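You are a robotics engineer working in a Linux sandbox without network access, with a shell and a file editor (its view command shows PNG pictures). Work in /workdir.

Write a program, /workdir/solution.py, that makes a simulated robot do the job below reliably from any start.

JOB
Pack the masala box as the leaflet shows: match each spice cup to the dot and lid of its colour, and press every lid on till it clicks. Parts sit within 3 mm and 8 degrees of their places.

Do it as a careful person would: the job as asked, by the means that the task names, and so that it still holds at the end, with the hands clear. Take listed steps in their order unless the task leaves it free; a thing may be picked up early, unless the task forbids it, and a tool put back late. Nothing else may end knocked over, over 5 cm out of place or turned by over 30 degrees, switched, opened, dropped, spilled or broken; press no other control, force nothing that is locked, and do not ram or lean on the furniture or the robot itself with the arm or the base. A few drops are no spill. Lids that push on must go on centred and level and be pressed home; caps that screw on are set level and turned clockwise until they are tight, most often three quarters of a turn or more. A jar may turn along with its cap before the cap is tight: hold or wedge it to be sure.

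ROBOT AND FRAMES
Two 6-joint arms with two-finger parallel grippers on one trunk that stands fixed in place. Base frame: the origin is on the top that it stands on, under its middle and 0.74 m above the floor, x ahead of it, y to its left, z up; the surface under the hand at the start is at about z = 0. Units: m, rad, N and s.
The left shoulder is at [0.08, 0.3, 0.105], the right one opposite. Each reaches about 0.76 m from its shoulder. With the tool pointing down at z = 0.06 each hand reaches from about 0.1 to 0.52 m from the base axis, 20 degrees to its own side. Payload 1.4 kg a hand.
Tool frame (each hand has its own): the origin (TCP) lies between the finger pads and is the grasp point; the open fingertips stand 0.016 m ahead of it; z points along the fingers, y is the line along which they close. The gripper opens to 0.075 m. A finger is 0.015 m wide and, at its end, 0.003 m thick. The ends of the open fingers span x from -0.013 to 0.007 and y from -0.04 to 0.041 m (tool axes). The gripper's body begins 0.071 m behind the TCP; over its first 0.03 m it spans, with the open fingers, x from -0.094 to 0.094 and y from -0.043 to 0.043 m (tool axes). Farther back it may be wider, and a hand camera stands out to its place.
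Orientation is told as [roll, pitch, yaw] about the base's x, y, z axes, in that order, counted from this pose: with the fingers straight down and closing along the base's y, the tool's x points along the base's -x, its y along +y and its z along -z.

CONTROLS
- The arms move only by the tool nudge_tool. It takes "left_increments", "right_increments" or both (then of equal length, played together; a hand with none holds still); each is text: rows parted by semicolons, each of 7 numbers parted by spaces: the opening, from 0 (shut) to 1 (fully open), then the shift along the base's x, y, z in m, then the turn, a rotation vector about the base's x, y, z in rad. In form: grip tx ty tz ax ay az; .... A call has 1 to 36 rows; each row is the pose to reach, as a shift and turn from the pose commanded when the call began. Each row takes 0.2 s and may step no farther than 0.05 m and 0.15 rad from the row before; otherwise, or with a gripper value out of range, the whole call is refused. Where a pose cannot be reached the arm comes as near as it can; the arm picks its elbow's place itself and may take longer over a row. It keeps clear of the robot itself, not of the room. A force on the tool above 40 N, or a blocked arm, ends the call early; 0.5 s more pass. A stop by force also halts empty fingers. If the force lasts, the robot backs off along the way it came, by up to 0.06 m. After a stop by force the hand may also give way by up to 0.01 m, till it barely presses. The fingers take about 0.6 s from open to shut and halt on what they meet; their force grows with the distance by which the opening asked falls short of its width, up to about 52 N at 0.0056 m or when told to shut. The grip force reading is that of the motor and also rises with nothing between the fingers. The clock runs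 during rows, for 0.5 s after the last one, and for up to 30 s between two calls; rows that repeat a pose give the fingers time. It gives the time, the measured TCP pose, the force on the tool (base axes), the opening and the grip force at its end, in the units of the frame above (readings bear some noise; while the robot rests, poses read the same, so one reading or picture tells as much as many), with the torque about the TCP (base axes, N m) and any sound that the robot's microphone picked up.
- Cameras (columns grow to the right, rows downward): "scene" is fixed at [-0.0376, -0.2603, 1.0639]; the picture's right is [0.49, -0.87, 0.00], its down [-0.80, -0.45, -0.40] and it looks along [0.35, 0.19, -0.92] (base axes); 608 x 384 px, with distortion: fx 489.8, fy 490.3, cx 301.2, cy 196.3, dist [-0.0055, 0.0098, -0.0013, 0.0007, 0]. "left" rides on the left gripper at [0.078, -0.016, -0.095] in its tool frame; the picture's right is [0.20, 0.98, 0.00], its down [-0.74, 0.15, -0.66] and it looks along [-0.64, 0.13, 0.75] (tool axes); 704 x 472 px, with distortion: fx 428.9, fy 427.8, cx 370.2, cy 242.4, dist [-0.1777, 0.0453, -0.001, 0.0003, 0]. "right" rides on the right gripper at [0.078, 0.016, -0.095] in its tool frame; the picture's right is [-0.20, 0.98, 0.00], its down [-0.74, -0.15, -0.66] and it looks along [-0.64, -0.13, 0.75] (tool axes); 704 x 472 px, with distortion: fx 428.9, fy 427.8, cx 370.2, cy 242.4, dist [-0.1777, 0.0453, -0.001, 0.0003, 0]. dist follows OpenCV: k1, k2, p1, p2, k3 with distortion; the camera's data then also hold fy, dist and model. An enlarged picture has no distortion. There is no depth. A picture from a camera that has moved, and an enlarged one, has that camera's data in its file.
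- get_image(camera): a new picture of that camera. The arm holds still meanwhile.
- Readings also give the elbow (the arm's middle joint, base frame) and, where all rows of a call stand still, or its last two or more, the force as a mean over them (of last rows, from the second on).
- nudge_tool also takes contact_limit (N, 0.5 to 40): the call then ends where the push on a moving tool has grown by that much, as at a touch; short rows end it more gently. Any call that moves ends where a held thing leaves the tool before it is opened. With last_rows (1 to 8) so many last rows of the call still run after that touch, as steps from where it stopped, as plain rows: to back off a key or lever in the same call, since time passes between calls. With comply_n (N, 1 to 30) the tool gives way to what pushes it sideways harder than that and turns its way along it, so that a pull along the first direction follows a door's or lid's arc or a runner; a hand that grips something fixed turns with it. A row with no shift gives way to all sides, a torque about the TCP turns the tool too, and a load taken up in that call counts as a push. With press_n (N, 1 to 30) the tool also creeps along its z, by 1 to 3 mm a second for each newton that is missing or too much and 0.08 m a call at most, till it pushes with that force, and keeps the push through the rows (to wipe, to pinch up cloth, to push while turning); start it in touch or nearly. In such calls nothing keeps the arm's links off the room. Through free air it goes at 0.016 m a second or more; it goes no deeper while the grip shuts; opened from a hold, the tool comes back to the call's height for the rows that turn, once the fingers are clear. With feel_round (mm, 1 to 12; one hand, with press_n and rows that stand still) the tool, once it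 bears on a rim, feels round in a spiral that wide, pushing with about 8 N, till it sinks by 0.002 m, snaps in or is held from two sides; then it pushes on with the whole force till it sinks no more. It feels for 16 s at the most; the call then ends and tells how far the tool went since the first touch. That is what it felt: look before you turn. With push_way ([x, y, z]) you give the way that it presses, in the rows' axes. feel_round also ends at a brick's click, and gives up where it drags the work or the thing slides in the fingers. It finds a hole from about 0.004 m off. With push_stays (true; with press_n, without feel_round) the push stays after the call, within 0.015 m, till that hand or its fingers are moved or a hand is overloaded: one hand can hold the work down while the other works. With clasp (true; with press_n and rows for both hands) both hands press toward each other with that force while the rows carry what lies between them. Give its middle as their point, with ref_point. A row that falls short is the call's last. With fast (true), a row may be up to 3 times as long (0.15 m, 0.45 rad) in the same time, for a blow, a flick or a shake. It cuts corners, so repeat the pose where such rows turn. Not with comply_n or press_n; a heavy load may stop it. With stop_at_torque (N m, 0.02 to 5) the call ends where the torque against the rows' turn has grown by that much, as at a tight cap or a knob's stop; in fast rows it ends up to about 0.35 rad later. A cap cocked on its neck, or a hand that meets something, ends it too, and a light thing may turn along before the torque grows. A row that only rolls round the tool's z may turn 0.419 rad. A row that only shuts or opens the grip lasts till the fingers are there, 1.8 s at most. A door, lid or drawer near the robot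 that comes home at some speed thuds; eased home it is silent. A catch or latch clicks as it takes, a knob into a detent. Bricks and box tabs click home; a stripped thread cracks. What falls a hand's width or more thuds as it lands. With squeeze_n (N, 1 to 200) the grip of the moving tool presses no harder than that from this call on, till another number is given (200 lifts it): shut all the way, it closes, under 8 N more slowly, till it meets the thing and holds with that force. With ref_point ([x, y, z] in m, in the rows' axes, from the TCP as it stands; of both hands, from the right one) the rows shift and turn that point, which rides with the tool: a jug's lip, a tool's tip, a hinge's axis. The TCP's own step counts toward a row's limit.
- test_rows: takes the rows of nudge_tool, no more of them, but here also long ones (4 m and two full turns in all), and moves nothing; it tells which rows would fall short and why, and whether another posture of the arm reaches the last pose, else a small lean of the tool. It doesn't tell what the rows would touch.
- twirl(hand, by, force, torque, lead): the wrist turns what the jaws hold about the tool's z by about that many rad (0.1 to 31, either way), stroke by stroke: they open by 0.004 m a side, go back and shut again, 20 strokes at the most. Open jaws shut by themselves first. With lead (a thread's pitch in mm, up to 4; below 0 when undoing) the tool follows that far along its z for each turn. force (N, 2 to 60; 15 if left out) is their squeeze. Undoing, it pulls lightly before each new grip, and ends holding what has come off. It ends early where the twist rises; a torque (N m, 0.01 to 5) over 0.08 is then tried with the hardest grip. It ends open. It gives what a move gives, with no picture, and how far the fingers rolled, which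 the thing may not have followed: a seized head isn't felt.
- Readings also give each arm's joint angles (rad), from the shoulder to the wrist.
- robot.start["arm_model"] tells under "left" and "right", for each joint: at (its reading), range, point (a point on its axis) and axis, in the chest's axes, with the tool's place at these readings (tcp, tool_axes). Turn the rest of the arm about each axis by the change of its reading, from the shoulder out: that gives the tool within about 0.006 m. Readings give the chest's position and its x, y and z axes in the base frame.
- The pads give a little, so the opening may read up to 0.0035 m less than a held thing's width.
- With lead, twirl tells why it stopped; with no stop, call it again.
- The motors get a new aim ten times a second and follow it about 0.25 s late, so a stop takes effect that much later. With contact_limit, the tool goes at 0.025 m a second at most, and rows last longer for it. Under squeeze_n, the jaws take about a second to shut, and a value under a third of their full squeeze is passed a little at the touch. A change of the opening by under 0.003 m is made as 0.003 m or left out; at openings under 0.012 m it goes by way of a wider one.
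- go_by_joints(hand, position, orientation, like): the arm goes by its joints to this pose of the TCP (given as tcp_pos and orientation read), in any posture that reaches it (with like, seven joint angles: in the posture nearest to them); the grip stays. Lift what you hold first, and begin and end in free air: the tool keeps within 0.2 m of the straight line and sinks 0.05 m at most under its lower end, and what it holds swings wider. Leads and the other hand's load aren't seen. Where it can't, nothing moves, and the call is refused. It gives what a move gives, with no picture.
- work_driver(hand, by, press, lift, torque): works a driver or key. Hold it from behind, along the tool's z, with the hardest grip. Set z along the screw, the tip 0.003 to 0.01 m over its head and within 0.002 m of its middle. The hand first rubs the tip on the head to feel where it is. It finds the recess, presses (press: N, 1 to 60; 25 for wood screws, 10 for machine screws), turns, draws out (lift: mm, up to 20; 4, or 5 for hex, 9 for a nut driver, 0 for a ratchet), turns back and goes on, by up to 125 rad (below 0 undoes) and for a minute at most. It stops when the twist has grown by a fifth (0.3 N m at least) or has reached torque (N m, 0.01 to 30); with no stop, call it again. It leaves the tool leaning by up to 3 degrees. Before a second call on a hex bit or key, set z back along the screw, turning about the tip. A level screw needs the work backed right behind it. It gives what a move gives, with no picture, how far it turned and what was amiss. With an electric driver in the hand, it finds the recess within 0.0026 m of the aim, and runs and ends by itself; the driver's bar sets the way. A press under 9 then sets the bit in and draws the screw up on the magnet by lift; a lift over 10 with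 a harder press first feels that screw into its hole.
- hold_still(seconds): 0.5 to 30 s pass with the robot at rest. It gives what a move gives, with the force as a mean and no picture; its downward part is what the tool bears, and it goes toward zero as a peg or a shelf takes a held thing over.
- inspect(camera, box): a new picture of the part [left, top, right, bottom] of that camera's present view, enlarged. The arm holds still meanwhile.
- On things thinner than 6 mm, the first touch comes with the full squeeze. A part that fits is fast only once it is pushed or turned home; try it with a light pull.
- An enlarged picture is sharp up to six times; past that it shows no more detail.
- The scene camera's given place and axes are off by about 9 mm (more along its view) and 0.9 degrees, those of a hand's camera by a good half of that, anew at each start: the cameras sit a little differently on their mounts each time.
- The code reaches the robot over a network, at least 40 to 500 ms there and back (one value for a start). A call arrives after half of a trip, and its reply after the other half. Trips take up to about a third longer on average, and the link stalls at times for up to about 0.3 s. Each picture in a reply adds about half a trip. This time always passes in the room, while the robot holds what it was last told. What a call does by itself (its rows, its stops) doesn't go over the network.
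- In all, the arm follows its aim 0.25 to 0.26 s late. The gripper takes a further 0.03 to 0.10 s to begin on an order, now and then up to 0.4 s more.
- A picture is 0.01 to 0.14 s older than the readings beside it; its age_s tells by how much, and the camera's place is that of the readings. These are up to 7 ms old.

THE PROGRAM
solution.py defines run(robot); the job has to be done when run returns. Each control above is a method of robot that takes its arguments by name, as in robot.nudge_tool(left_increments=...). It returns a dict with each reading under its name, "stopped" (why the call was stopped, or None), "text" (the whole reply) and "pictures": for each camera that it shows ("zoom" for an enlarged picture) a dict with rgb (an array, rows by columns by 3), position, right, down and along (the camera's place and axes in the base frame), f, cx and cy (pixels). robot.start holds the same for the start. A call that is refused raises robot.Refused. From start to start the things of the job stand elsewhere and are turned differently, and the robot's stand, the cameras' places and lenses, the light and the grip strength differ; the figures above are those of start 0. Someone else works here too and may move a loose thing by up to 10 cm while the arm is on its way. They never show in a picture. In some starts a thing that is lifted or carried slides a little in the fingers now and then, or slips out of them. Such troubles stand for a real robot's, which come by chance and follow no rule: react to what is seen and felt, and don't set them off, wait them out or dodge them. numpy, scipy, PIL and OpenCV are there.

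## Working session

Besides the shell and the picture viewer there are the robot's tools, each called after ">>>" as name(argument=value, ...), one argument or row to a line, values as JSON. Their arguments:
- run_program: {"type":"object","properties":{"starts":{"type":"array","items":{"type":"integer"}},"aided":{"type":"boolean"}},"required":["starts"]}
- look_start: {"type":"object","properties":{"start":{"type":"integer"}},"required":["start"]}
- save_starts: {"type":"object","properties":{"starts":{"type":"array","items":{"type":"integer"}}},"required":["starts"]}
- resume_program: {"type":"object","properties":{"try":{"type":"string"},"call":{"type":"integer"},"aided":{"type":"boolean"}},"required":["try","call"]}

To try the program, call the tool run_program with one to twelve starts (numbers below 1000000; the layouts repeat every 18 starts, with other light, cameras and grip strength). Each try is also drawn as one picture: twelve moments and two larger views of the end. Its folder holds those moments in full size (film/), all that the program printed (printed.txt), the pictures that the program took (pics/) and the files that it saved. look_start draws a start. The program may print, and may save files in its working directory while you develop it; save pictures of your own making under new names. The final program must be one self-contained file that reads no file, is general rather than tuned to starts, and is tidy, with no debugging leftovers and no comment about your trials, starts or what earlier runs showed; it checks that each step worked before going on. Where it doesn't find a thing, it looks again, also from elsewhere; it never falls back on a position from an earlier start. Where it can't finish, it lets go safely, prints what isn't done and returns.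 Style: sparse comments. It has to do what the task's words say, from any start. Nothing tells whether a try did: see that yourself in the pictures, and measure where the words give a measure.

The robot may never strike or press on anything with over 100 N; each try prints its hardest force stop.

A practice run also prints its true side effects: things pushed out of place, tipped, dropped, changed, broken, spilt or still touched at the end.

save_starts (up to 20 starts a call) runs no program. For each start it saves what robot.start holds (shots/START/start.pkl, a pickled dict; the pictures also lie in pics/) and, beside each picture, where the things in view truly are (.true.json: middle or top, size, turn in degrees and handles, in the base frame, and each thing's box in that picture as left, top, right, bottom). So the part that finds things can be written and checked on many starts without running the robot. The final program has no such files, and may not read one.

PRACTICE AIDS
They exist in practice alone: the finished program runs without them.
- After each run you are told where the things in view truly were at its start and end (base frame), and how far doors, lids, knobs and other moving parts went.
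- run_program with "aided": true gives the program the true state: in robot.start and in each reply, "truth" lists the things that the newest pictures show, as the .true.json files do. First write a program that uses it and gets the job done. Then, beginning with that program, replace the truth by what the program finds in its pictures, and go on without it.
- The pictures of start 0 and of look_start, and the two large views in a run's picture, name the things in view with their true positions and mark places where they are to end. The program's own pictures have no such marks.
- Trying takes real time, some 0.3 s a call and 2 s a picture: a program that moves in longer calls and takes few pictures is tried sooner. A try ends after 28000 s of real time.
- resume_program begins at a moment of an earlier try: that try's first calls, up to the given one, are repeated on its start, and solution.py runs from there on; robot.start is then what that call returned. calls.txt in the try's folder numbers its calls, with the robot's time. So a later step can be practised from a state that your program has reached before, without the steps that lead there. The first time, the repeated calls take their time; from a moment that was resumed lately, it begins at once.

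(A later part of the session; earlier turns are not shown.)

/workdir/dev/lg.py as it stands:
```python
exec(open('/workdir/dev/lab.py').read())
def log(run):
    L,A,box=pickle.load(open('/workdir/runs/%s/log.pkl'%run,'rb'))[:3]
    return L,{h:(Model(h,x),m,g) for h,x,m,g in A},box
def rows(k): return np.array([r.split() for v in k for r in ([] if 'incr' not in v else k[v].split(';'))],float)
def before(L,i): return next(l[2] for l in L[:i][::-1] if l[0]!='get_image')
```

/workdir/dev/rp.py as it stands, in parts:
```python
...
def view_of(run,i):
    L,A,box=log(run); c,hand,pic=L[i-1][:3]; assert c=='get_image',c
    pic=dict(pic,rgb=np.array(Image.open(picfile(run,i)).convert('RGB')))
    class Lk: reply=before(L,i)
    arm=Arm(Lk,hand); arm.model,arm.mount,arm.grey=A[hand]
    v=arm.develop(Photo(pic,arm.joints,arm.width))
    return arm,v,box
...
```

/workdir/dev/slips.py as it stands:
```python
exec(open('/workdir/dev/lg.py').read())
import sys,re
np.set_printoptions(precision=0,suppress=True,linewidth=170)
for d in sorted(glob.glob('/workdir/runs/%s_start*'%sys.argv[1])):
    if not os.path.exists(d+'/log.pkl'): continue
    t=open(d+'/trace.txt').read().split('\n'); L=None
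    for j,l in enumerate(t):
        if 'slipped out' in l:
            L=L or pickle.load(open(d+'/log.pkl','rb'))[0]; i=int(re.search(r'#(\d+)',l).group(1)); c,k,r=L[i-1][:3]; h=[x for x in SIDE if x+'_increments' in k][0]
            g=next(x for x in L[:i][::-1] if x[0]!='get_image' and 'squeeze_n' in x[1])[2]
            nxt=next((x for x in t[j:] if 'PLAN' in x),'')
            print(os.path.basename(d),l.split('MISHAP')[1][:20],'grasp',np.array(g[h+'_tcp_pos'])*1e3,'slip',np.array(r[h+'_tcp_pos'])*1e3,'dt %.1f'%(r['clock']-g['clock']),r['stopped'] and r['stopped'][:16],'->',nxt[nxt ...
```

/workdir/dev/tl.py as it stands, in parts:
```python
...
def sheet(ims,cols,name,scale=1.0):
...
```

>>> run_program(
  starts=[101,102,103,104,105,106,107,108,109,110,111,112],
)

```text
start 101: the program ran to its end; ended at 684 s after 494 calls; force stops 0; side effects: none; picture: runs/020_start101/film.png
truly, at the start (base frame, m): turmeric cup middle [0.495, 0.0, 0.03], turned -90.0 degrees; chilli cup middle [0.397, 0.227, 0.03], turned 17.0 degrees; fennel cup middle [0.484, 0.094, 0.03], turned -180.0 degrees; salt cup middle [0.4, 0.0, 0.03], turned -90.0 degrees; mustard cup middle [0.521, 0.19, 0.03], turned -159.0 degrees; cumin cup middle [0.305, 0.0, 0.03], turned -90.0 degrees; coriander cup middle [0.403, 0.076, 0.03], turned -97.0 degrees; spice cup lid middle [0.259, -0.13, 0.025], turned 52.0 degrees; spice cup lid middle [0.29, 0.122, 0.025], turned -118.0 degrees; spice cup lid middle [0.32, -0.352, 0.025], turned 178.0 degrees; spice cup lid middle [0.229, -0.31, 0.025], turned 90.0 degrees; spice cup lid middle [0.224, 0.224, 0.021], turned 48.0 degrees; spice cup lid middle [0.209, -0.017, 0.022], turned 115.0 degrees; masala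 box lid middle [0.45, -0.548, 0.041], turned -158.0 degrees; masala box middle [0.43, -0.184, 0.032], turned -90.0 degrees; spice parts board middle [0.38, -0.17, 0.017], turned -90.0 degrees
truly, at the end (base frame, m): turmeric cup middle [0.431, -0.17, 0.034], turned -105.0 degrees; chilli cup middle [0.432, -0.233, 0.034], turned -34.0 degrees; salt cup middle [0.486, -0.139, 0.034], turned -90.0 degrees; cumin cup middle [0.377, -0.138, 0.034], turned -144.0 degrees; coriander cup middle [0.377, -0.201, 0.034], turned -139.0 degrees; spice spoon middle [0.432, -0.292, 0.063], turned -90.0 degrees; spice cup lid middle [0.431, -0.17, 0.058], turned 30.0 degrees; spice cup lid middle [0.432, -0.233, 0.058], turned -170.0 degrees; spice cup lid middle [0.486, -0.202, 0.058], turned -156.0 degrees; spice cup lid middle [0.486, -0.139, 0.058], turned -21.0 degrees; spice cup lid middle [0.432, -0.107, 0.058], turned 151.0 degrees; spice cup lid middle [0.377, -0.138, 0.058], turned -61.0 degrees; spice cup lid middle [0.377, -0.201, 0.058], turned 71.0 degrees; masala box lid middle [0.431, -0.17, 0.073], turned -106.0 degrees; spice parts board middle [0.38, -0.17, 0.017], turned -90.0 degrees; masala box middle [0.431, -0.185, 0.032], turned -90.0 degrees
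 461.9 #322 MISHAP ('lid', 'blue') it is not where it was
 475.1 #329 MISHAP ('lid', 'blue') it is not where it was
 684.2 end cpu 100 pics 120 calls 476 packed 16

start 102: the program ran to its end; ended at 708 s after 510 calls; force stops 0; side effects: none; picture: runs/020_start102/film.png
truly, at the start (base frame, m): turmeric cup middle [0.495, 0.0, 0.03], turned -90.0 degrees; chilli cup middle [0.422, 0.171, 0.03], turned 161.0 degrees; fennel cup middle [0.505, 0.123, 0.03], turned -10.0 degrees; salt cup middle [0.405, -0.013, 0.03], turned -141.0 degrees; mustard cup middle [0.516, 0.246, 0.025], turned 116.0 degrees; cumin cup middle [0.305, 0.0, 0.03], turned -90.0 degrees; coriander cup middle [0.425, 0.094, 0.03], turned 91.0 degrees; spice cup lid middle [0.235, -0.18, 0.025], turned 1.0 degrees; spice cup lid middle [0.229, 0.105, 0.025], turned 101.0 degrees; spice cup lid middle [0.265, -0.35, 0.025], turned -90.0 degrees; spice cup lid middle [0.249, -0.435, 0.025], turned 114.0 degrees; spice cup lid middle [0.221, -0.27, 0.025], turned 115.0 degrees; spice cup lid middle [0.289, 0.224, 0.025], turned -167.0 degrees; spice cup lid middle [0.208, -0.098, 0.022], turned -103.0 degrees; masala box lid middle [0.427, -0.531, 0.042], turned 80.0 degrees; masala box middle [0.43, -0.184, 0.032], turned -90.0 degrees
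truly, at the end (base frame, m): turmeric cup middle [0.433, -0.17, 0.034], turned -105.0 degrees; chilli cup middle [0.433, -0.233, 0.034], turned 117.0 degrees; fennel cup middle [0.488, -0.202, 0.034], turned -142.0 degrees; salt cup middle [0.489, -0.138, 0.034], turned -140.0 degrees; mustard cup middle [0.434, -0.106, 0.034], turned 74.0 degrees; spice spoon middle [0.433, -0.29, 0.063], turned -90.0 degrees; spice cup lid middle [0.433, -0.17, 0.058], turned -15.0 degrees; spice cup lid middle [0.433, -0.233, 0.058], turned 45.0 degrees; spice cup lid middle [0.488, -0.202, 0.058], turned -61.0 degrees; spice cup lid middle [0.489, -0.138, 0.058], turned 161.0 degrees; spice cup lid middle [0.434, -0.106, 0.058], turned 163.0 degrees; spice cup lid middle [0.379, -0.138, 0.058], turned 153.0 degrees; spice cup lid middle [0.378, -0.199, 0.058], turned -143.0 degrees; masala box lid middle [0.433, -0.169, 0.073], turned 132.0 degrees; spice parts board middle [0.38, -0.17, 0.017], turned -90.0 degrees; masala box middle [0.433, -0.183, 0.032], turned -90.0 degrees
  53.5 #33 MISHAP None the pictures of the box do not agree
 708.1 end cpu 100 pics 118 calls 492 packed 16

start 103: the program ran to its end; ended at 608 s after 457 calls; force stops 0; side effects: none; picture: runs/020_start103/film.png
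truly, at the start (base frame, m): turmeric cup middle [0.495, 0.0, 0.03], turned -90.0 degrees; chilli cup middle [0.364, 0.169, 0.03], turned 25.0 degrees; fennel cup middle [0.495, 0.09, 0.03], turned -90.0 degrees; salt cup middle [0.414, -0.02, 0.03], turned -139.0 degrees; mustard cup middle [0.449, 0.177, 0.03], turned -75.0 degrees; coriander cup middle [0.235, 0.145, 0.03], turned 32.0 degrees; spice spoon middle [0.271, -0.53, 0.059], turned -90.0 degrees; spice cup lid middle [0.265, -0.17, 0.025], turned -90.0 degrees; spice cup lid middle [0.535, 0.234, 0.02], turned -112.0 degrees; spice cup lid middle [0.265, -0.35, 0.025], turned -90.0 degrees; spice cup lid middle [0.307, -0.43, 0.025], turned 172.0 degrees; spice cup lid middle [0.287, -0.265, 0.025], turned 91.0 degrees; spice cup lid middle [0.236, 0.242, 0.02], turned -100.0 degrees; spice cup lid middle [0.231, -0.077, 0.025], turned -22.0 degrees; masala box lid middle [0.468, -0.523, 0.041], turned -95.0 degrees; masala box middle [0.43, -0.184, 0.032], turned -90.0 degrees
truly, at the end (base frame, m): turmeric cup middle [0.431, -0.171, 0.034], turned -104.0 degrees; chilli cup middle [0.432, -0.233, 0.034], turned 58.0 degrees; fennel cup middle [0.486, -0.202, 0.034], turned -138.0 degrees; mustard cup middle [0.432, -0.108, 0.034], turned -137.0 degrees; cumin cup middle [0.377, -0.14, 0.034], turned -82.0 degrees; coriander cup middle [0.377, -0.202, 0.034], turned 21.0 degrees; spice spoon middle [0.432, -0.292, 0.063], turned -89.0 degrees; spice cup lid middle [0.431, -0.171, 0.058], turned -102.0 degrees; spice cup lid middle [0.432, -0.233, 0.058], turned 165.0 degrees; spice cup lid middle [0.486, -0.202, 0.058], turned -62.0 degrees; spice cup lid middle [0.485, -0.14, 0.058],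 turned -140.0 degrees; spice cup lid middle [0.432, -0.108, 0.058], turned 109.0 degrees; spice cup lid middle [0.377, -0.14, 0.058], turned -105.0 degrees; masala box lid middle [0.431, -0.17, 0.073], turned -43.0 degrees; spice parts board middle [0.38, -0.17, 0.017], turned -90.0 degrees; masala box middle [0.431, -0.185, 0.032], turned -90.0 degrees
 254.0 #168 MISHAP ('cup', 'blue') it slipped out of the fingers
 608.0 end cpu 88 pics 107 calls 439 packed 16

start 104: the program ran to its end; ended at 591 s after 425 calls; force stops 0; side effects: none; picture: runs/020_start104/film.png
truly, at the start (base frame, m): turmeric cup middle [0.495, 0.1, 0.03], turned -90.0 degrees; chilli cup middle [0.343, 0.27, 0.03], turned 80.0 degrees; fennel cup middle [0.521, 0.226, 0.03], turned -4.0 degrees; salt cup middle [0.4, 0.1, 0.03], turned -90.0 degrees; mustard cup middle [0.502, 0.345, 0.026], turned 44.0 degrees; cumin cup middle [0.326, 0.173, 0.03], turned -111.0 degrees; coriander cup middle [0.4, 0.19, 0.03], turned -90.0 degrees; spice spoon middle [0.271, -0.43, 0.059], turned -90.0 degrees; spice cup lid middle [0.237, -0.072, 0.025], turned -163.0 degrees; spice cup lid middle [0.237, 0.184, 0.025], turned -85.0 degrees; spice cup lid middle [0.265, -0.25, 0.025], turned -90.0 degrees; spice cup lid middle [0.224, -0.345, 0.025], turned 52.0 degrees; spice cup lid middle [0.247, -0.164, 0.025], turned 13.0 degrees; spice cup lid middle [0.207, 0.321, 0.02], turned 100.0 degrees; spice cup lid middle [0.321, 0.083, 0.025], turned -104.0 degrees; masala box lid middle [0.449, -0.456, 0.04], turned -168.0 degrees
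truly, at the end (base frame, m): turmeric cup middle [0.431, -0.069, 0.034], turned -113.0 degrees; chilli cup middle [0.431, -0.132, 0.034], turned 25.0 degrees; fennel cup middle [0.486, -0.101, 0.034], turned -140.0 degrees; salt cup middle [0.486, -0.038, 0.034], turned -88.0 degrees; mustard cup middle [0.431, -0.008, 0.034], turned -69.0 degrees; cumin cup middle [0.375, -0.038, 0.034], turned -90.0 degrees; coriander cup middle [0.376, -0.1, 0.034], turned -173.0 degrees; spice spoon middle [0.431, -0.192, 0.063], turned -89.0 degrees; spice cup lid middle [0.431, -0.069, 0.058], turned 175.0 degrees; spice cup lid middle [0.431, -0.132, 0.058], turned -130.0 degrees; spice cup lid middle [0.486, -0.101, 0.058], turned -79.0 degrees; spice cup lid middle [0.486, -0.038, 0.058], turned 127.0 degrees; spice cup lid middle [0.431, -0.008, 0.058], turned 42.0 degrees; spice cup lid middle [0.375, -0.038, 0.058], turned 106.0 degrees; spice cup lid middle [0.376, -0.1, 0.058], turned -128.0 degrees; masala box lid middle [0.431, -0.07, 0.073], turned -115.0 degrees
 591.1 end cpu 80 pics 99 calls 408 packed 16

start 105: the program ran to its end; ended at 648 s after 421 calls; force stops 0; side effects: none; picture: runs/020_start105/film.png
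truly, at the start (base frame, m): turmeric cup middle [0.482, 0.011, 0.03], turned 138.0 degrees; chilli cup middle [0.332, 0.015, 0.03], turned -93.0 degrees; fennel cup middle [0.475, 0.156, 0.03], turned 154.0 degrees; salt cup middle [0.4, 0.0, 0.03], turned -90.0 degrees; mustard cup middle [0.21, 0.123, 0.027], turned 5.0 degrees; cumin cup middle [0.257, -0.003, 0.03], turned -80.0 degrees; coriander cup middle [0.4, 0.09, 0.03], turned -90.0 degrees; spice cup lid middle [0.265, -0.17, 0.025], turned -90.0 degrees; spice cup lid middle [0.309, 0.111, 0.025], turned 131.0 degrees; spice cup lid middle [0.367, -0.357, 0.025], turned -73.0 degrees; spice cup lid middle [0.227, -0.464, 0.025], turned -29.0 degrees; spice cup lid middle [0.265, -0.26, 0.025], turned -90.0 degrees; spice cup lid middle [0.244, 0.238, 0.022], turned -158.0 degrees; spice cup lid middle [0.25, -0.09, 0.025], turned 111.0 degrees; masala box lid middle [0.432, -0.538, 0.042], turned -5.0 degrees; masala box middle [0.43, -0.184, 0.032], turned -90.0 degrees
truly, at the end (base frame, m): turmeric cup middle [0.432, -0.17, 0.034], turned 121.0 degrees; chilli cup middle [0.432, -0.233, 0.034], turned -42.0 degrees; fennel cup middle [0.486, -0.202, 0.034], turned 16.0 degrees; salt cup middle [0.486, -0.139, 0.034], turned -91.0 degrees; mustard cup middle [0.431, -0.106, 0.034], turned 60.0 degrees; cumin cup middle [0.377, -0.139, 0.034], turned -139.0 degrees; coriander cup middle [0.377, -0.202, 0.034], turned -111.0 degrees; spice spoon middle [0.431, -0.292, 0.063], turned -90.0 degrees; spice cup lid middle [0.432, -0.17, 0.058], turned -103.0 degrees; spice cup lid middle [0.432, -0.233, 0.058], turned 82.0 degrees; spice cup lid middle [0.486, -0.202, 0.058], turned -50.0 degrees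; spice cup lid middle [0.486, -0.139, 0.058], turned -16.0 degrees; spice cup lid middle [0.431, -0.106, 0.058], turned -76.0 degrees; spice cup lid middle [0.377, -0.139, 0.058], turned -153.0 degrees; spice cup lid middle [0.377, -0.202, 0.058], turned 82.0 degrees; masala box lid middle [0.431, -0.17, 0.073], turned 47.0 degrees
 647.5 end cpu 85 pics 99 calls 404 packed 16

start 106: the program ran to its end; ended at 624 s after 459 calls; force stops 0; side effects: none; picture: runs/020_start106/film.png
truly, at the start (base frame, m): turmeric cup middle [0.495, 0.1, 0.03], turned -90.0 degrees; chilli cup middle [0.41, 0.302, 0.03], turned 26.0 degrees; fennel cup middle [0.549, 0.2, 0.027], turned 63.0 degrees; salt cup middle [0.417, 0.097, 0.03], turned -179.0 degrees; mustard cup middle [0.535, 0.323, 0.03], turned -80.0 degrees; cumin cup middle [0.305, 0.1, 0.03], turned -90.0 degrees; coriander cup middle [0.413, 0.201, 0.03], turned 43.0 degrees; spice spoon middle [0.271, -0.43, 0.059], turned -90.0 degrees; spice cup lid middle [0.246, -0.143, 0.025], turned 114.0 degrees; spice cup lid middle [0.21, 0.158, 0.022], turned 77.0 degrees; spice cup lid middle [0.214, -0.238, 0.024], turned -98.0 degrees; spice cup lid middle [0.303, -0.27, 0.025], turned 163.0 degrees; spice cup lid middle [0.215, -0.457, 0.021], turned -160.0 degrees; spice cup lid middle [0.287, 0.264, 0.025], turned -178.0 degrees; spice cup lid middle [0.229, 0.043, 0.025], turned 168.0 degrees; masala box lid middle [0.464, -0.417, 0.041], turned 177.0 degrees
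truly, at the end (base frame, m): turmeric cup middle [0.431, -0.07, 0.034], turned -110.0 degrees; chilli cup middle [0.431, -0.133, 0.034], turned -34.0 degrees; fennel cup middle [0.485, -0.1, 0.034], turned -56.0 degrees; salt cup middle [0.486, -0.039, 0.034], turned -172.0 degrees; mustard cup middle [0.43, -0.006, 0.034], turned -155.0 degrees; cumin cup middle [0.377, -0.037, 0.034], turned -59.0 degrees; coriander cup middle [0.376, -0.1, 0.034], turned -45.0 degrees; spice cup lid middle [0.431, -0.07, 0.058], turned 105.0 degrees; spice cup lid middle [0.431, -0.133, 0.058], turned 30.0 degrees; spice cup lid middle [0.485, -0.1, 0.058], turned -173.0 degrees; spice cup lid middle [0.486, -0.039, 0.058], turned -174.0 degrees; spice cup lid middle [0.43, -0.006, 0.058], turned -76.0 degrees; spice cup lid middle [0.377, -0.037, 0.058], turned 143.0 degrees; spice cup lid middle [0.376, -0.1, 0.058], turned 137.0 degrees; masala box lid middle [0.431, -0.07, 0.073], turned -135.0 degrees; spice parts board middle [0.38, -0.07, 0.017], turned -90.0 degrees
 624.4 end cpu 80 pics 102 calls 442 packed 16

start 107: the program ran to its end; ended at 826 s after 523 calls; force stops 0; side effects: none; picture: runs/020_start107/film.png
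truly, at the start (base frame, m): turmeric cup middle [0.495, 0.1, 0.03], turned -90.0 degrees; chilli cup middle [0.37, 0.315, 0.03], turned -77.0 degrees; fennel cup middle [0.503, 0.201, 0.03], turned 110.0 degrees; salt cup middle [0.412, 0.121, 0.03], turned -173.0 degrees; mustard cup middle [0.419, 0.221, 0.03], turned -82.0 degrees; cumin cup middle [0.305, 0.1, 0.03], turned -90.0 degrees; coriander cup middle [0.328, 0.188, 0.03], turned 7.0 degrees; spice spoon middle [0.271, -0.43, 0.059], turned -90.0 degrees; spice cup lid middle [0.208, 0.003, 0.022], turned 85.0 degrees; spice cup lid middle [0.221, 0.189, 0.025], turned -108.0 degrees; spice cup lid middle [0.395, -0.265, 0.025], turned -162.0 degrees; spice cup lid middle [0.265, -0.34, 0.025], turned -90.0 degrees; spice cup lid middle [0.287, -0.256, 0.025], turned 157.0 degrees; spice cup lid middle [0.284, 0.32, 0.025], turned -82.0 degrees; spice cup lid middle [0.269, -0.159, 0.025], turned 53.0 degrees; masala box lid middle [0.448, -0.438, 0.041], turned -5.0 degrees
truly, at the end (base frame, m): turmeric cup middle [0.43, -0.069, 0.034], turned -111.0 degrees; chilli cup middle [0.432, -0.133, 0.034], turned -122.0 degrees; fennel cup middle [0.486, -0.1, 0.034], turned -37.0 degrees; salt cup middle [0.486, -0.037, 0.034], turned -173.0 degrees; mustard cup middle [0.431, -0.006, 0.034], turned -140.0 degrees; cumin cup middle [0.377, -0.038, 0.034], turned -58.0 degrees; coriander cup middle [0.377, -0.102, 0.034], turned -22.0 degrees; spice spoon middle [0.431, -0.191, 0.063], turned -89.0 degrees; spice cup lid middle [0.43, -0.069, 0.058], turned 50.0 degrees; spice cup lid middle [0.432, -0.133, 0.058], turned -155.0 degrees; spice cup lid middle [0.486, -0.1, 0.058], turned -144.0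 degrees; spice cup lid middle [0.486, -0.037, 0.058], turned -29.0 degrees; spice cup lid middle [0.431, -0.006, 0.058], turned -176.0 degrees; spice cup lid middle [0.377, -0.038, 0.058], turned -136.0 degrees; spice cup lid middle [0.377, -0.102, 0.058], turned 50.0 degrees; masala box lid middle [0.431, -0.07, 0.073], turned 43.0 degrees
 288.9 #117 MISHAP ('cup', 'red') it slipped out of the fingers
 756.0 #453 MISHAP ('cover', None) it slipped out of the fingers
 826.3 end cpu 158 pics 125 calls 504 packed 16

start 108: the program ran to its end; ended at 729 s after 457 calls; force stops 0; side effects: none; picture: runs/020_start108/film.png
truly, at the start (base frame, m): turmeric cup middle [0.495, 0.119, 0.03], turned -111.0 degrees; chilli cup middle [0.354, 0.342, 0.026], turned 5.0 degrees; fennel cup middle [0.303, 0.238, 0.03], turned 50.0 degrees; salt cup middle [0.402, 0.075, 0.03], turned 14.0 degrees; mustard cup middle [0.534, 0.294, 0.03], turned -78.0 degrees; cumin cup middle [0.486, 0.22, 0.03], turned 98.0 degrees; coriander cup middle [0.205, 0.335, 0.025], turned 128.0 degrees; spice spoon middle [0.271, -0.43, 0.059], turned -90.0 degrees; spice cup lid middle [0.265, -0.07, 0.025], turned -90.0 degrees; spice cup lid middle [0.223, 0.141, 0.025], turned -78.0 degrees; spice cup lid middle [0.26, -0.21, 0.025], turned -131.0 degrees; spice cup lid middle [0.214, -0.405, 0.024], turned -172.0 degrees; spice cup lid middle [0.32, 0.093, 0.025], turned -172.0 degrees; spice cup lid middle [0.214, 0.237, 0.024], turned 101.0 degrees; spice cup lid middle [0.265, 0.018, 0.025], turned -90.0 degrees; masala box lid middle [0.428, -0.35, 0.042], turned -90.0 degrees
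truly, at the end (base frame, m): turmeric cup middle [0.431, -0.07, 0.034], turned -133.0 degrees; chilli cup middle [0.431, -0.133, 0.034], turned -101.0 degrees; fennel cup middle [0.486, -0.101, 0.034], turned -93.0 degrees; salt cup middle [0.486, -0.039, 0.034], turned -1.0 degrees; mustard cup middle [0.431, -0.007, 0.034], turned -146.0 degrees; coriander cup middle [0.376, -0.101, 0.034], turned -42.0 degrees; spice spoon middle [0.432, -0.19, 0.063], turned -89.0 degrees; spice cup lid middle [0.431, -0.07, 0.058], turned -91.0 degrees; spice cup lid middle [0.431, -0.133, 0.058], turned -123.0 degrees; spice cup lid middle [0.486, -0.101, 0.058], turned -129.0 degrees; spice cup lid middle [0.486, -0.039, 0.058], turned -168.0 degrees; spice cup lid middle [0.431, -0.007, 0.058], turned 171.0 degrees; spice cup lid middle [0.375, -0.038, 0.058], turned 160.0 degrees; spice cup lid middle [0.376, -0.101, 0.058], turned -116.0 degrees; masala box lid middle [0.431, -0.07, 0.073], turned -48.0 degrees; spice parts board middle [0.38, -0.07, 0.017], turned -90.0 degrees
 728.6 end cpu 98 pics 107 calls 439 packed 16

start 109: the program ran to its end; ended at 674 s after 465 calls; force stops 0; side effects: none; picture: runs/020_start109/film.png
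truly, at the start (base frame, m): turmeric cup middle [0.495, 0.0, 0.03], turned -90.0 degrees; chilli cup middle [0.4, 0.221, 0.03], turned 170.0 degrees; fennel cup middle [0.495, 0.09, 0.03], turned -90.0 degrees; salt cup middle [0.42, 0.007, 0.03], turned 30.0 degrees; mustard cup middle [0.539, 0.228, 0.03], turned 103.0 degrees; cumin cup middle [0.305, 0.0, 0.03], turned -90.0 degrees; coriander cup middle [0.405, 0.138, 0.03], turned 67.0 degrees; spice spoon middle [0.271, -0.53, 0.059], turned -90.0 degrees; spice cup lid middle [0.215, 0.001, 0.024], turned 61.0 degrees; spice cup lid middle [0.29, 0.09, 0.025], turned -90.0 degrees; spice cup lid middle [0.243, -0.346, 0.025], turned 180.0 degrees; spice cup lid middle [0.267, -0.465, 0.025], turned -90.0 degrees; spice cup lid middle [0.265, -0.26, 0.025], turned -90.0 degrees; spice cup lid middle [0.244, 0.185, 0.025], turned 57.0 degrees; masala box lid middle [0.428, -0.45, 0.042], turned -90.0 degrees; masala box middle [0.43, -0.184, 0.032], turned -90.0 degrees
truly, at the end (base frame, m): turmeric cup middle [0.431, -0.169, 0.034], turned -106.0 degrees; chilli cup middle [0.431, -0.232, 0.034], turned 112.0 degrees; fennel cup middle [0.486, -0.201, 0.034], turned -139.0 degrees; salt cup middle [0.486, -0.138, 0.034], turned 32.0 degrees; mustard cup middle [0.431, -0.106, 0.034], turned 41.0 degrees; spice spoon middle [0.43, -0.29, 0.063], turned -89.0 degrees; spice cup lid middle [0.431, -0.169, 0.058], turned 16.0 degrees; spice cup lid middle [0.431, -0.232, 0.058], turned -138.0 degrees; spice cup lid middle [0.486, -0.201, 0.058], turned -142.0 degrees; spice cup lid middle [0.486, -0.138, 0.058], turned -72.0 degrees; spice cup lid middle [0.431, -0.106, 0.058], turned -75.0 degrees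; spice cup lid middle [0.376, -0.137, 0.058], turned 14.0 degrees; spice cup lid middle [0.376, -0.2, 0.058], turned 8.0 degrees; masala box lid middle [0.431, -0.169, 0.073], turned -19.0 degrees; spice parts board middle [0.38, -0.17, 0.017], turned -90.0 degrees; masala box middle [0.43, -0.184, 0.032], turned -90.0 degrees
 595.9 #391 MISHAP ('cover', None) it slipped out of the fingers
 673.5 end cpu 91 pics 108 calls 447 packed 16

start 110: the program ran to its end; ended at 804 s after 488 calls; force stops 0; side effects: none; picture: runs/020_start110/film.png
truly, at the start (base frame, m): turmeric cup middle [0.45, 0.129, 0.03], turned 11.0 degrees; chilli cup middle [0.341, 0.393, 0.026], turned -153.0 degrees; fennel cup middle [0.433, 0.219, 0.03], turned 79.0 degrees; salt cup middle [0.363, 0.138, 0.03], turned 89.0 degrees; mustard cup middle [0.472, 0.302, 0.03], turned -134.0 degrees; coriander cup middle [0.252, 0.258, 0.03], turned 169.0 degrees; spice spoon middle [0.221, -0.38, 0.059], turned -90.0 degrees; spice cup lid middle [0.186, -0.013, 0.025], turned -11.0 degrees; spice cup lid middle [0.172, 0.161, 0.025], turned 176.0 degrees; spice cup lid middle [0.157, -0.21, 0.021], turned -143.0 degrees; spice cup lid middle [0.19, -0.312, 0.025], turned -2.0 degrees; spice cup lid middle [0.215, -0.11, 0.025], turned -90.0 degrees; spice cup lid middle [0.187, 0.366, 0.024], turned -42.0 degrees; spice cup lid middle [0.215, 0.068, 0.025], turned -90.0 degrees; masala box lid middle [0.378, -0.3, 0.042], turned -90.0 degrees; masala box middle [0.38, -0.034, 0.032], turned -90.0 degrees
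truly, at the end (base frame, m): turmeric cup middle [0.382, -0.021, 0.034], turned -31.0 degrees; chilli cup middle [0.381, -0.083, 0.034], turned 77.0 degrees; fennel cup middle [0.436, -0.053, 0.034], turned 82.0 degrees; salt cup middle [0.437, 0.011, 0.034], turned 84.0 degrees; mustard cup middle [0.382, 0.042, 0.034], turned 161.0 degrees; coriander cup middle [0.326, -0.051, 0.034], turned 178.0 degrees; spice spoon middle [0.382, -0.141, 0.063], turned -90.0 degrees; spice cup lid middle [0.382, -0.021, 0.058], turned 82.0 degrees; spice cup lid middle [0.381, -0.083, 0.058], turned 135.0 degrees; spice cup lid middle [0.436, -0.053, 0.058], turned 2.0 degrees; spice cup lid middle [0.437, 0.011, 0.058], turned 36.0 degrees; spice cup lid middle [0.382, 0.042, 0.058], turned -60.0 degrees; spice cup lid middle [0.327, 0.011, 0.058], turned -76.0 degrees; spice cup lid middle [0.326, -0.051, 0.058], turned -86.0 degrees; masala box lid middle [0.381, -0.02, 0.073], turned -50.0 degrees; ghee pot middle [0.155, -0.875, 0.021], turned -90.0 degrees
 286.7 #146 MISHAP ('cup', 'black') it is not where it was
 547.5 #311 MISHAP ('lid', 'white') the robot is in its own way
 561.1 #317 MISHAP ('lid', 'white') the robot is in its own way
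 803.7 end cpu 99 pics 116 calls 468 packed 16

start 111: the program ran to its end; ended at 635 s after 462 calls; force stops 0; side effects: none; picture: runs/020_start111/film.png
truly, at the start (base frame, m): turmeric cup middle [0.495, 0.15, 0.03], turned -90.0 degrees; chilli cup middle [0.204, 0.387, 0.025], turned 92.0 degrees; fennel cup middle [0.549, 0.316, 0.027], turned -167.0 degrees; salt cup middle [0.4, 0.15, 0.03], turned -90.0 degrees; mustard cup middle [0.285, 0.379, 0.03], turned -77.0 degrees; cumin cup middle [0.408, 0.375, 0.03], turned -87.0 degrees; coriander cup middle [0.4, 0.24, 0.03], turned -90.0 degrees; spice spoon middle [0.271, -0.38, 0.059], turned -90.0 degrees; spice cup lid middle [0.265, -0.02, 0.025], turned -90.0 degrees; spice cup lid middle [0.206, 0.181, 0.021], turned 60.0 degrees; spice cup lid middle [0.244, -0.258, 0.025], turned 78.0 degrees; spice cup lid middle [0.21, -0.39, 0.022], turned -18.0 degrees; spice cup lid middle [0.374, -0.208, 0.025], turned -79.0 degrees; spice cup lid middle [0.305, 0.236, 0.025], turned -95.0 degrees; spice cup lid middle [0.207, 0.089, 0.021], turned -10.0 degrees; masala box lid middle [0.409, -0.399, 0.042], turned 94.0 degrees
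truly, at the end (base frame, m): turmeric cup middle [0.432, -0.019, 0.034], turned -114.0 degrees; chilli cup middle [0.432, -0.082, 0.034], turned -95.0 degrees; fennel cup middle [0.487, -0.05, 0.034], turned 68.0 degrees; salt cup middle [0.487, 0.013, 0.034], turned -87.0 degrees; mustard cup middle [0.432, 0.045, 0.034], turned -164.0 degrees; cumin cup middle [0.378, 0.013, 0.034], turned -104.0 degrees; coriander cup middle [0.377, -0.049, 0.034], turned -82.0 degrees; spice spoon middle [0.432, -0.14, 0.063], turned -90.0 degrees; spice cup lid middle [0.432, -0.019, 0.058], turned -107.0 degrees; spice cup lid middle [0.432, -0.082, 0.058], turned 17.0 degrees; spice cup lid middle [0.487, -0.05, 0.058], turned 116.0 degrees; spice cup lid middle [0.487, 0.013, 0.058], turned 143.0 degrees; spice cup lid middle [0.432, 0.045, 0.058], turned -54.0 degrees; spice cup lid middle [0.378, 0.013, 0.058], turned -122.0 degrees; spice cup lid middle [0.377, -0.049, 0.058], turned -15.0 degrees; masala box lid middle [0.431, -0.019, 0.073], turned 147.0 degrees
 635.2 end cpu 83 pics 106 calls 445 packed 16

start 112: the program ran to its end; ended at 761 s after 490 calls; force stops 0; side effects: none; picture: runs/020_start112/film.png
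truly, at the start (base frame, m): turmeric cup middle [0.479, 0.091, 0.03], turned -170.0 degrees; chilli cup middle [0.421, 0.327, 0.03], turned -94.0 degrees; fennel cup middle [0.495, 0.19, 0.03], turned -90.0 degrees; salt cup middle [0.4, 0.1, 0.03], turned -90.0 degrees; mustard cup middle [0.528, 0.259, 0.03], turned 8.0 degrees; cumin cup middle [0.298, 0.157, 0.03], turned 89.0 degrees; coriander cup middle [0.21, 0.106, 0.027], turned 121.0 degrees; spice spoon middle [0.271, -0.43, 0.059], turned -90.0 degrees; spice cup lid middle [0.267, -0.047, 0.025], turned -93.0 degrees; spice cup lid middle [0.401, 0.19, 0.025], turned -44.0 degrees; spice cup lid middle [0.214, -0.241, 0.023], turned -160.0 degrees; spice cup lid middle [0.262, -0.373, 0.025], turned 5.0 degrees; spice cup lid middle [0.265, -0.16, 0.025], turned -90.0 degrees; spice cup lid middle [0.273, 0.336, 0.024], turned -58.0 degrees; spice cup lid middle [0.206, 0.239, 0.021], turned 20.0 degrees; masala box lid middle [0.463, -0.449, 0.04], turned -162.0 degrees
truly, at the end (base frame, m): turmeric cup middle [0.433, -0.071, 0.034], turned 171.0 degrees; chilli cup middle [0.433, -0.134, 0.034], turned -158.0 degrees; fennel cup middle [0.487, -0.103, 0.034], turned 143.0 degrees; salt cup middle [0.488, -0.04, 0.034], turned -105.0 degrees; mustard cup middle [0.433, -0.007, 0.034], turned -55.0 degrees; cumin cup middle [0.379, -0.039, 0.034], turned 72.0 degrees; coriander cup middle [0.378, -0.102, 0.034], turned 105.0 degrees; spice spoon middle [0.432, -0.193, 0.063], turned -90.0 degrees; spice cup lid middle [0.433, -0.071, 0.058], turned -112.0 degrees; spice cup lid middle [0.433, -0.134, 0.058], turned -76.0 degrees; spice cup lid middle [0.487, -0.103, 0.058], turned -14.0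 degrees; spice cup lid middle [0.488, -0.04, 0.058], turned 118.0 degrees; spice cup lid middle [0.433, -0.007, 0.058], turned -88.0 degrees; spice cup lid middle [0.379, -0.039, 0.058], turned -114.0 degrees; spice cup lid middle [0.378, -0.102, 0.058], turned -74.0 degrees; masala box lid middle [0.432, -0.071, 0.073], turned -109.0 degrees
 221.7 #122 MISHAP ('cup', 'white') it is not where it was
 319.1 #184 MISHAP ('cup', 'blue') the hand does not get there
 341.1 #196 MISHAP ('cup', 'blue') it slipped out of the fingers
 761.3 end cpu 98 pics 110 calls 471 packed 16
```

```bash
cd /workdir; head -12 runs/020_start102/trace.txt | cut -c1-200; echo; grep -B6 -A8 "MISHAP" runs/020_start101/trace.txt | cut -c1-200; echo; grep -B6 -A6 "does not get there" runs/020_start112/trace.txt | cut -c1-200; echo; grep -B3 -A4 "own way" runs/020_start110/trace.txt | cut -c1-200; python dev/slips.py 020
```

```text
  11.1 calibrate 3 [ 428.5 -172.6   12. ] 0.1 1.8
  26.8 calibrate 6 [ 422.7 -169.2   12. ] 0.3 2.0
  53.5 calibrate 8 [ 423.5 -169.4   12. ] 0.6 6.0
  53.5 calibrate 10 [ 422.4 -170.    12. ] 0.1 6.0
  53.5 #33 MISHAP None the pictures of the box do not agree
  72.6 calibrate 3 [ 429.7 -172.8   12. ] 0.3 1.7
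  87.4 calibrate 6 [ 422.1 -170.7   12. ] 0.1 2.2
 111.0 calibrate 8 [ 422.5 -170.9   12. ] 0.3 2.5
 111.0 calibrate 9 [ 422.9 -170.4   12. ] 0.3 3.1
 111.0 surveyed; missing [] cpu 56
 111.0 PLAN ('cup', 'yellow') [487.8   0.4  10. ] t1 0.8 right [26.  0. 35.] None
 150.8 #72 observe ('cup', 'yellow') ('q0.72 s1.00 p0.79', [487.2, -1.5, 11.9], 0)

 447.2 #313 {'press_n': 28, 'push_way': [0, 0, -1]} None ['heard: snap'] [-2.3 -1.3 27.4] w 13.9 34.2
 452.4 box q0.54 s0.46 p2.15 1 [-3.1 -3.5  2.1  0.7 -0.  -0.8]
 452.4 #318 SITS ('lid', 'black') q0.54 s1.00 p0.51 [-0.3  0.7 -0.3] tilt [ 0.4  0.3 -0. ]
 452.4 PLAN ('lid', 'blue') [228.7 218.6   5.4] t16 3.5 left [ 32.   0. -77.] None
 461.9 #321 {} None ["left hand out of reach, approached as far as the arm can: row 5 (row 5: the arm would meet the robot's body; short by 0.005 m and 0.0 rad)"] [0.5 1.5 0.7] w 75.0 0.0
 461.9 #322 observe ('lid', 'blue') None
 461.9 #322 MISHAP ('lid', 'blue') it is not where it was
 472.5 box q0.57 s0.92 p4.65 1 [-0.7 -1.2 -0.3 -0.3  0.4 -0.3]
 472.5 PLAN ('lid', 'blue') [333.5  23.7  12.5] t13 1.2 right [13.  0. 48.] None
 475.1 #329 observe ('lid', 'blue') None
 475.1 #329 MISHAP ('lid', 'blue') it is not where it was
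 479.1 box q0.57 s0.92 p4.52 3 [ 0.  -1.1  3.7 -0.9  2.1 -0.1]
 482.4 #334 observe ('lid', 'blue') None
 485.1 #336 observe ('lid', 'blue') None
 489.4 #338 observe ('lid', 'blue') None
 497.3 #341 observe ('lid', 'blue') None
 499.0 #343 observe ('lid', 'blue') None
 505.3 #346 observe ('lid', 'blue') None
 512.9 #349 observe ('lid', 'blue') None

 293.9   lowered, left 1.5
 297.9 box q0.59 s0.81 p3.17 1 [-1.4  4.6  2.2  0.4  0.2  0.5]
 297.9 #174 SITS ('cup', 'black') q0.59 s0.87 p0.43 [-0.2 -0.  -0.3] tilt [-0.2 -0.2 -0. ]
 300.3 PLAN ('cup', 'blue') [291.9 156.4  12.2] t0 0.8 right [20.  0. 63.] None
 310.7 #179 observe ('cup', 'blue') ('q0.67 s1.00 p0.55', [293.6, 155.2, 12.2], 0)
 319.1 #184   settled [-0.6 -1.2 -3.2] [-6.7  1.3  2.5]
 319.1 #184 MISHAP ('cup', 'blue') the hand does not get there
 323.6 box q0.61 s0.88 p3.90 1 [ 1.5 -2.2 -6.9 -0.9  1.   1.4]
 323.6 PLAN ('cup', 'blue') [293.5 155.2  12.2] t0 0.7 left [ 13.   0. -32.] None
 330.5 #190 observe ('cup', 'blue') ('q0.73 s1.00 p0.72', [292.3, 156.6, 11.7], 0)
 335.2 #192   settled [0.2 0.5 0. ] [-2.5 -1.   1.8]
 337.3 #193 {'squeeze_n': 25} None [] [0.1 0.5 0.1] w 51.3 21.4
 338.7 #195 load cup q0.76 s0.79 p0.54 pt [-0.8  0.1 -0.3] lean [12.9 -0.1] w 51.3

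 536.3 #307 SITS ('lid', 'green') q0.58 s1.00 p0.52 [ 0.1 -0.   0.6] tilt [-0.7  0.3 -0. ]
 536.3 PLAN ('lid', 'white') [ 190.3 -313.8   11.8] t0 4.2 right [ 20.   0. -96.] None
 547.5 #311 observe ('lid', 'white') ('q0.66 s1.00 p0.70', [191.3, -311.9, 12.4], 0)
 547.5 #311 MISHAP ('lid', 'white') the robot is in its own way
 556.8 box q0.50 s0.92 p3.05 1 [-2.6  0.3  4.4 -1.1  0.2 -0.3]
 556.8 PLAN ('lid', 'white') [ 191.3 -312.    12.4] t0 3.7 right [20.  0. 85.] None
 561.1 #317 observe ('lid', 'white') ('q0.67 s1.00 p0.73', [189.8, -313.2, 12.5], 0)
 561.1 #317 MISHAP ('lid', 'white') the robot is in its own way
 567.2 box q0.48 s0.92 p2.99 3 [-3.7 -1.7 -1.7  1.4 -1.4 -0.1]
 567.2 PLAN ('lid', 'white') [ 189.9 -313.3   12.5] t0 4.7 right [ 5.  0. 54.] [199.4 -23.6  12. ]
 571.4 #322 observe ('lid', 'white') ('q0.67 s1.00 p0.75', [190.1, -312.9, 12.5], 0)
 575.8 #324   settled [ 0.7 -0.2  0.5] [-0.9 -2.1  0.3]
020_start103  ('cup', 'blue') it  grasp [238.  12.  47.] slip [245.   5. 112.] dt 3.3 stopped in row 4 ->  [243.3  16.4  12.8] t0 0.6 righ []
020_start107  ('cup', 'red') it s grasp [367. 316.  54.] slip [375. 307. 120.] dt 3.5 stopped in row 4 ->  [358.6 311.   13.5] t1 2.2 left []
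020_start107  ('cover', None) it  grasp [ 450. -448.   69.] slip [ 480. -336.  185.] dt 4.6 stopped in row 1 ->  [ 453.1 -364.    12.8] t0 0.1 r ['heard: thud']
020_start109  ('cover', None) it  grasp [ 429. -447.   67.] slip [ 431. -437.  154.] dt 3.9 stopped in row 5 ->  [ 436.9 -448.6   12.2] t0 0.2 r []
020_start112  ('cup', 'blue') it  grasp [296. 156.  45.] slip [321. 117. 110.] dt 3.8 stopped in row 5 ->  [291.6 154.9  12.8] t0 0.9 left []
```

View /workdir/runs/020_start107/film.png

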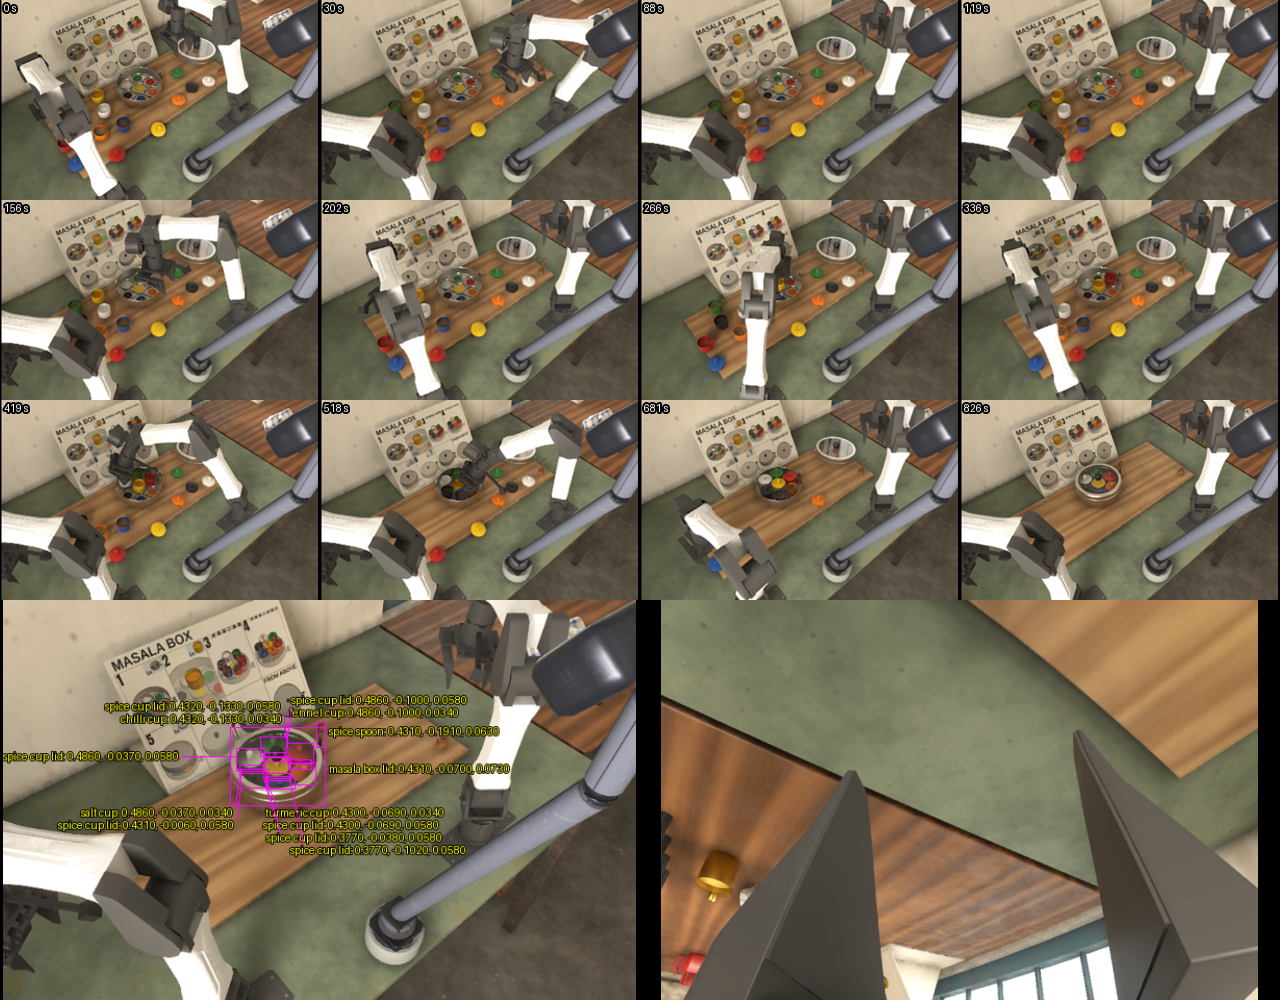

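```bash
cd /workdir && grep -A22 "#349 observe" runs/020_start101/trace.txt | cut -c1-160; cat > tmp/t.py <<'E'
exec(open('/workdir/dev/rp.py').read())
ims=[]
for i in (322,329):
    arm,v,box=view_of('020_start101',i); ims.append(v.rgb)
sheet(ims,2,'a',1)
E
python tmp/t.py
```

```text
 512.9 #349 observe ('lid', 'blue') None
 521.6 #352 observe ('lid', 'blue') None
 525.3 #354 observe ('lid', 'blue') None
 532.5 #357 observe ('lid', 'blue') ('q0.70 s0.35 p0.34', [176.5, 303.3, 11.5], 2)
 532.5 PLAN ('lid', 'blue') [176.5 303.3  11.5] t2 4.1 left [ 5.  0. 52.] [325.    0.1  12. ]
 537.0 #359 observe ('lid', 'blue') ('q0.70 s0.77 p0.60', [186.2, 310.5, 0.7], 0)
 537.0 PLAN ('lid', 'blue') [186.3 310.6   0.7] t0 4.2 left [ 5.  0. 45.] [325.    0.1  12. ]
 539.6 #361 observe ('lid', 'blue') ('q0.71 s0.77 p0.60', [186.4, 310.6, 0.6], 0)
 542.6 #363   settled [ 0.1 -0.1  0.4] [-0.7  2.9 -1.6]
 544.2 #364 {'squeeze_n': 40} None [] [-0.2 -0.7 -0.6] w 13.2 40.1
 545.4 #366 load lid q0.66 s0.76 p0.57 pt [-0.1  0.1 -0.1] lean [ 4.7 -0.4] w 13.2
 550.8 #369 load lid q0.71 s0.76 p0.67 pt [-0.1  0.1 -0.2] lean [ 4.9 -0.3] w 13.2
 552.8 #371 load lid q0.71 s0.76 p0.63 pt [-0.1  0.1 -0.2] lean [ 5.  -0.3] w 13.2
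 555.0 #372 {'contact_limit': 12} None [] [ 1.9 -2.3  4.1] w 13.2 39.5
 555.0   lowered, left 1.0
 557.8 PLAN ('lid', 'blue') [325.    0.1  12. ] t0 1.2 right [13.  0. 49.] None
 565.7 #377 observe ('lid', 'blue') ('q0.74 s1.00 p0.94', [326.4, -0.3, 10.3], 0)
 569.3 #380   settled [ 0.  -0.3  0.4] [-0.4  2.3 -4.6]
 571.1 #381 {'squeeze_n': 40} None [] [-0.1 -1.8 -0.6] w 13.4 37.2
 572.3 #383 load lid q0.71 s0.77 p0.65 pt [ 0.5 -0.  -0.6] lean [13.3  0.2] w 13.4
 575.0 #385 load lid q0.66 s0.77 p0.59 pt [ 0.6 -0.1 -0.7] lean [13.2 -0. ] w 13.4
 575.0 box q0.55 s0.61 p3.07 3 [-3.8 -2.5 -1.   0.3 -1.9 -0.6]
 576.6 #387 load lid q0.64 s0.77 p0.49 pt [ 0.6 -0.1 -0.7] lean [13.1 -0.1] w 13.4
```

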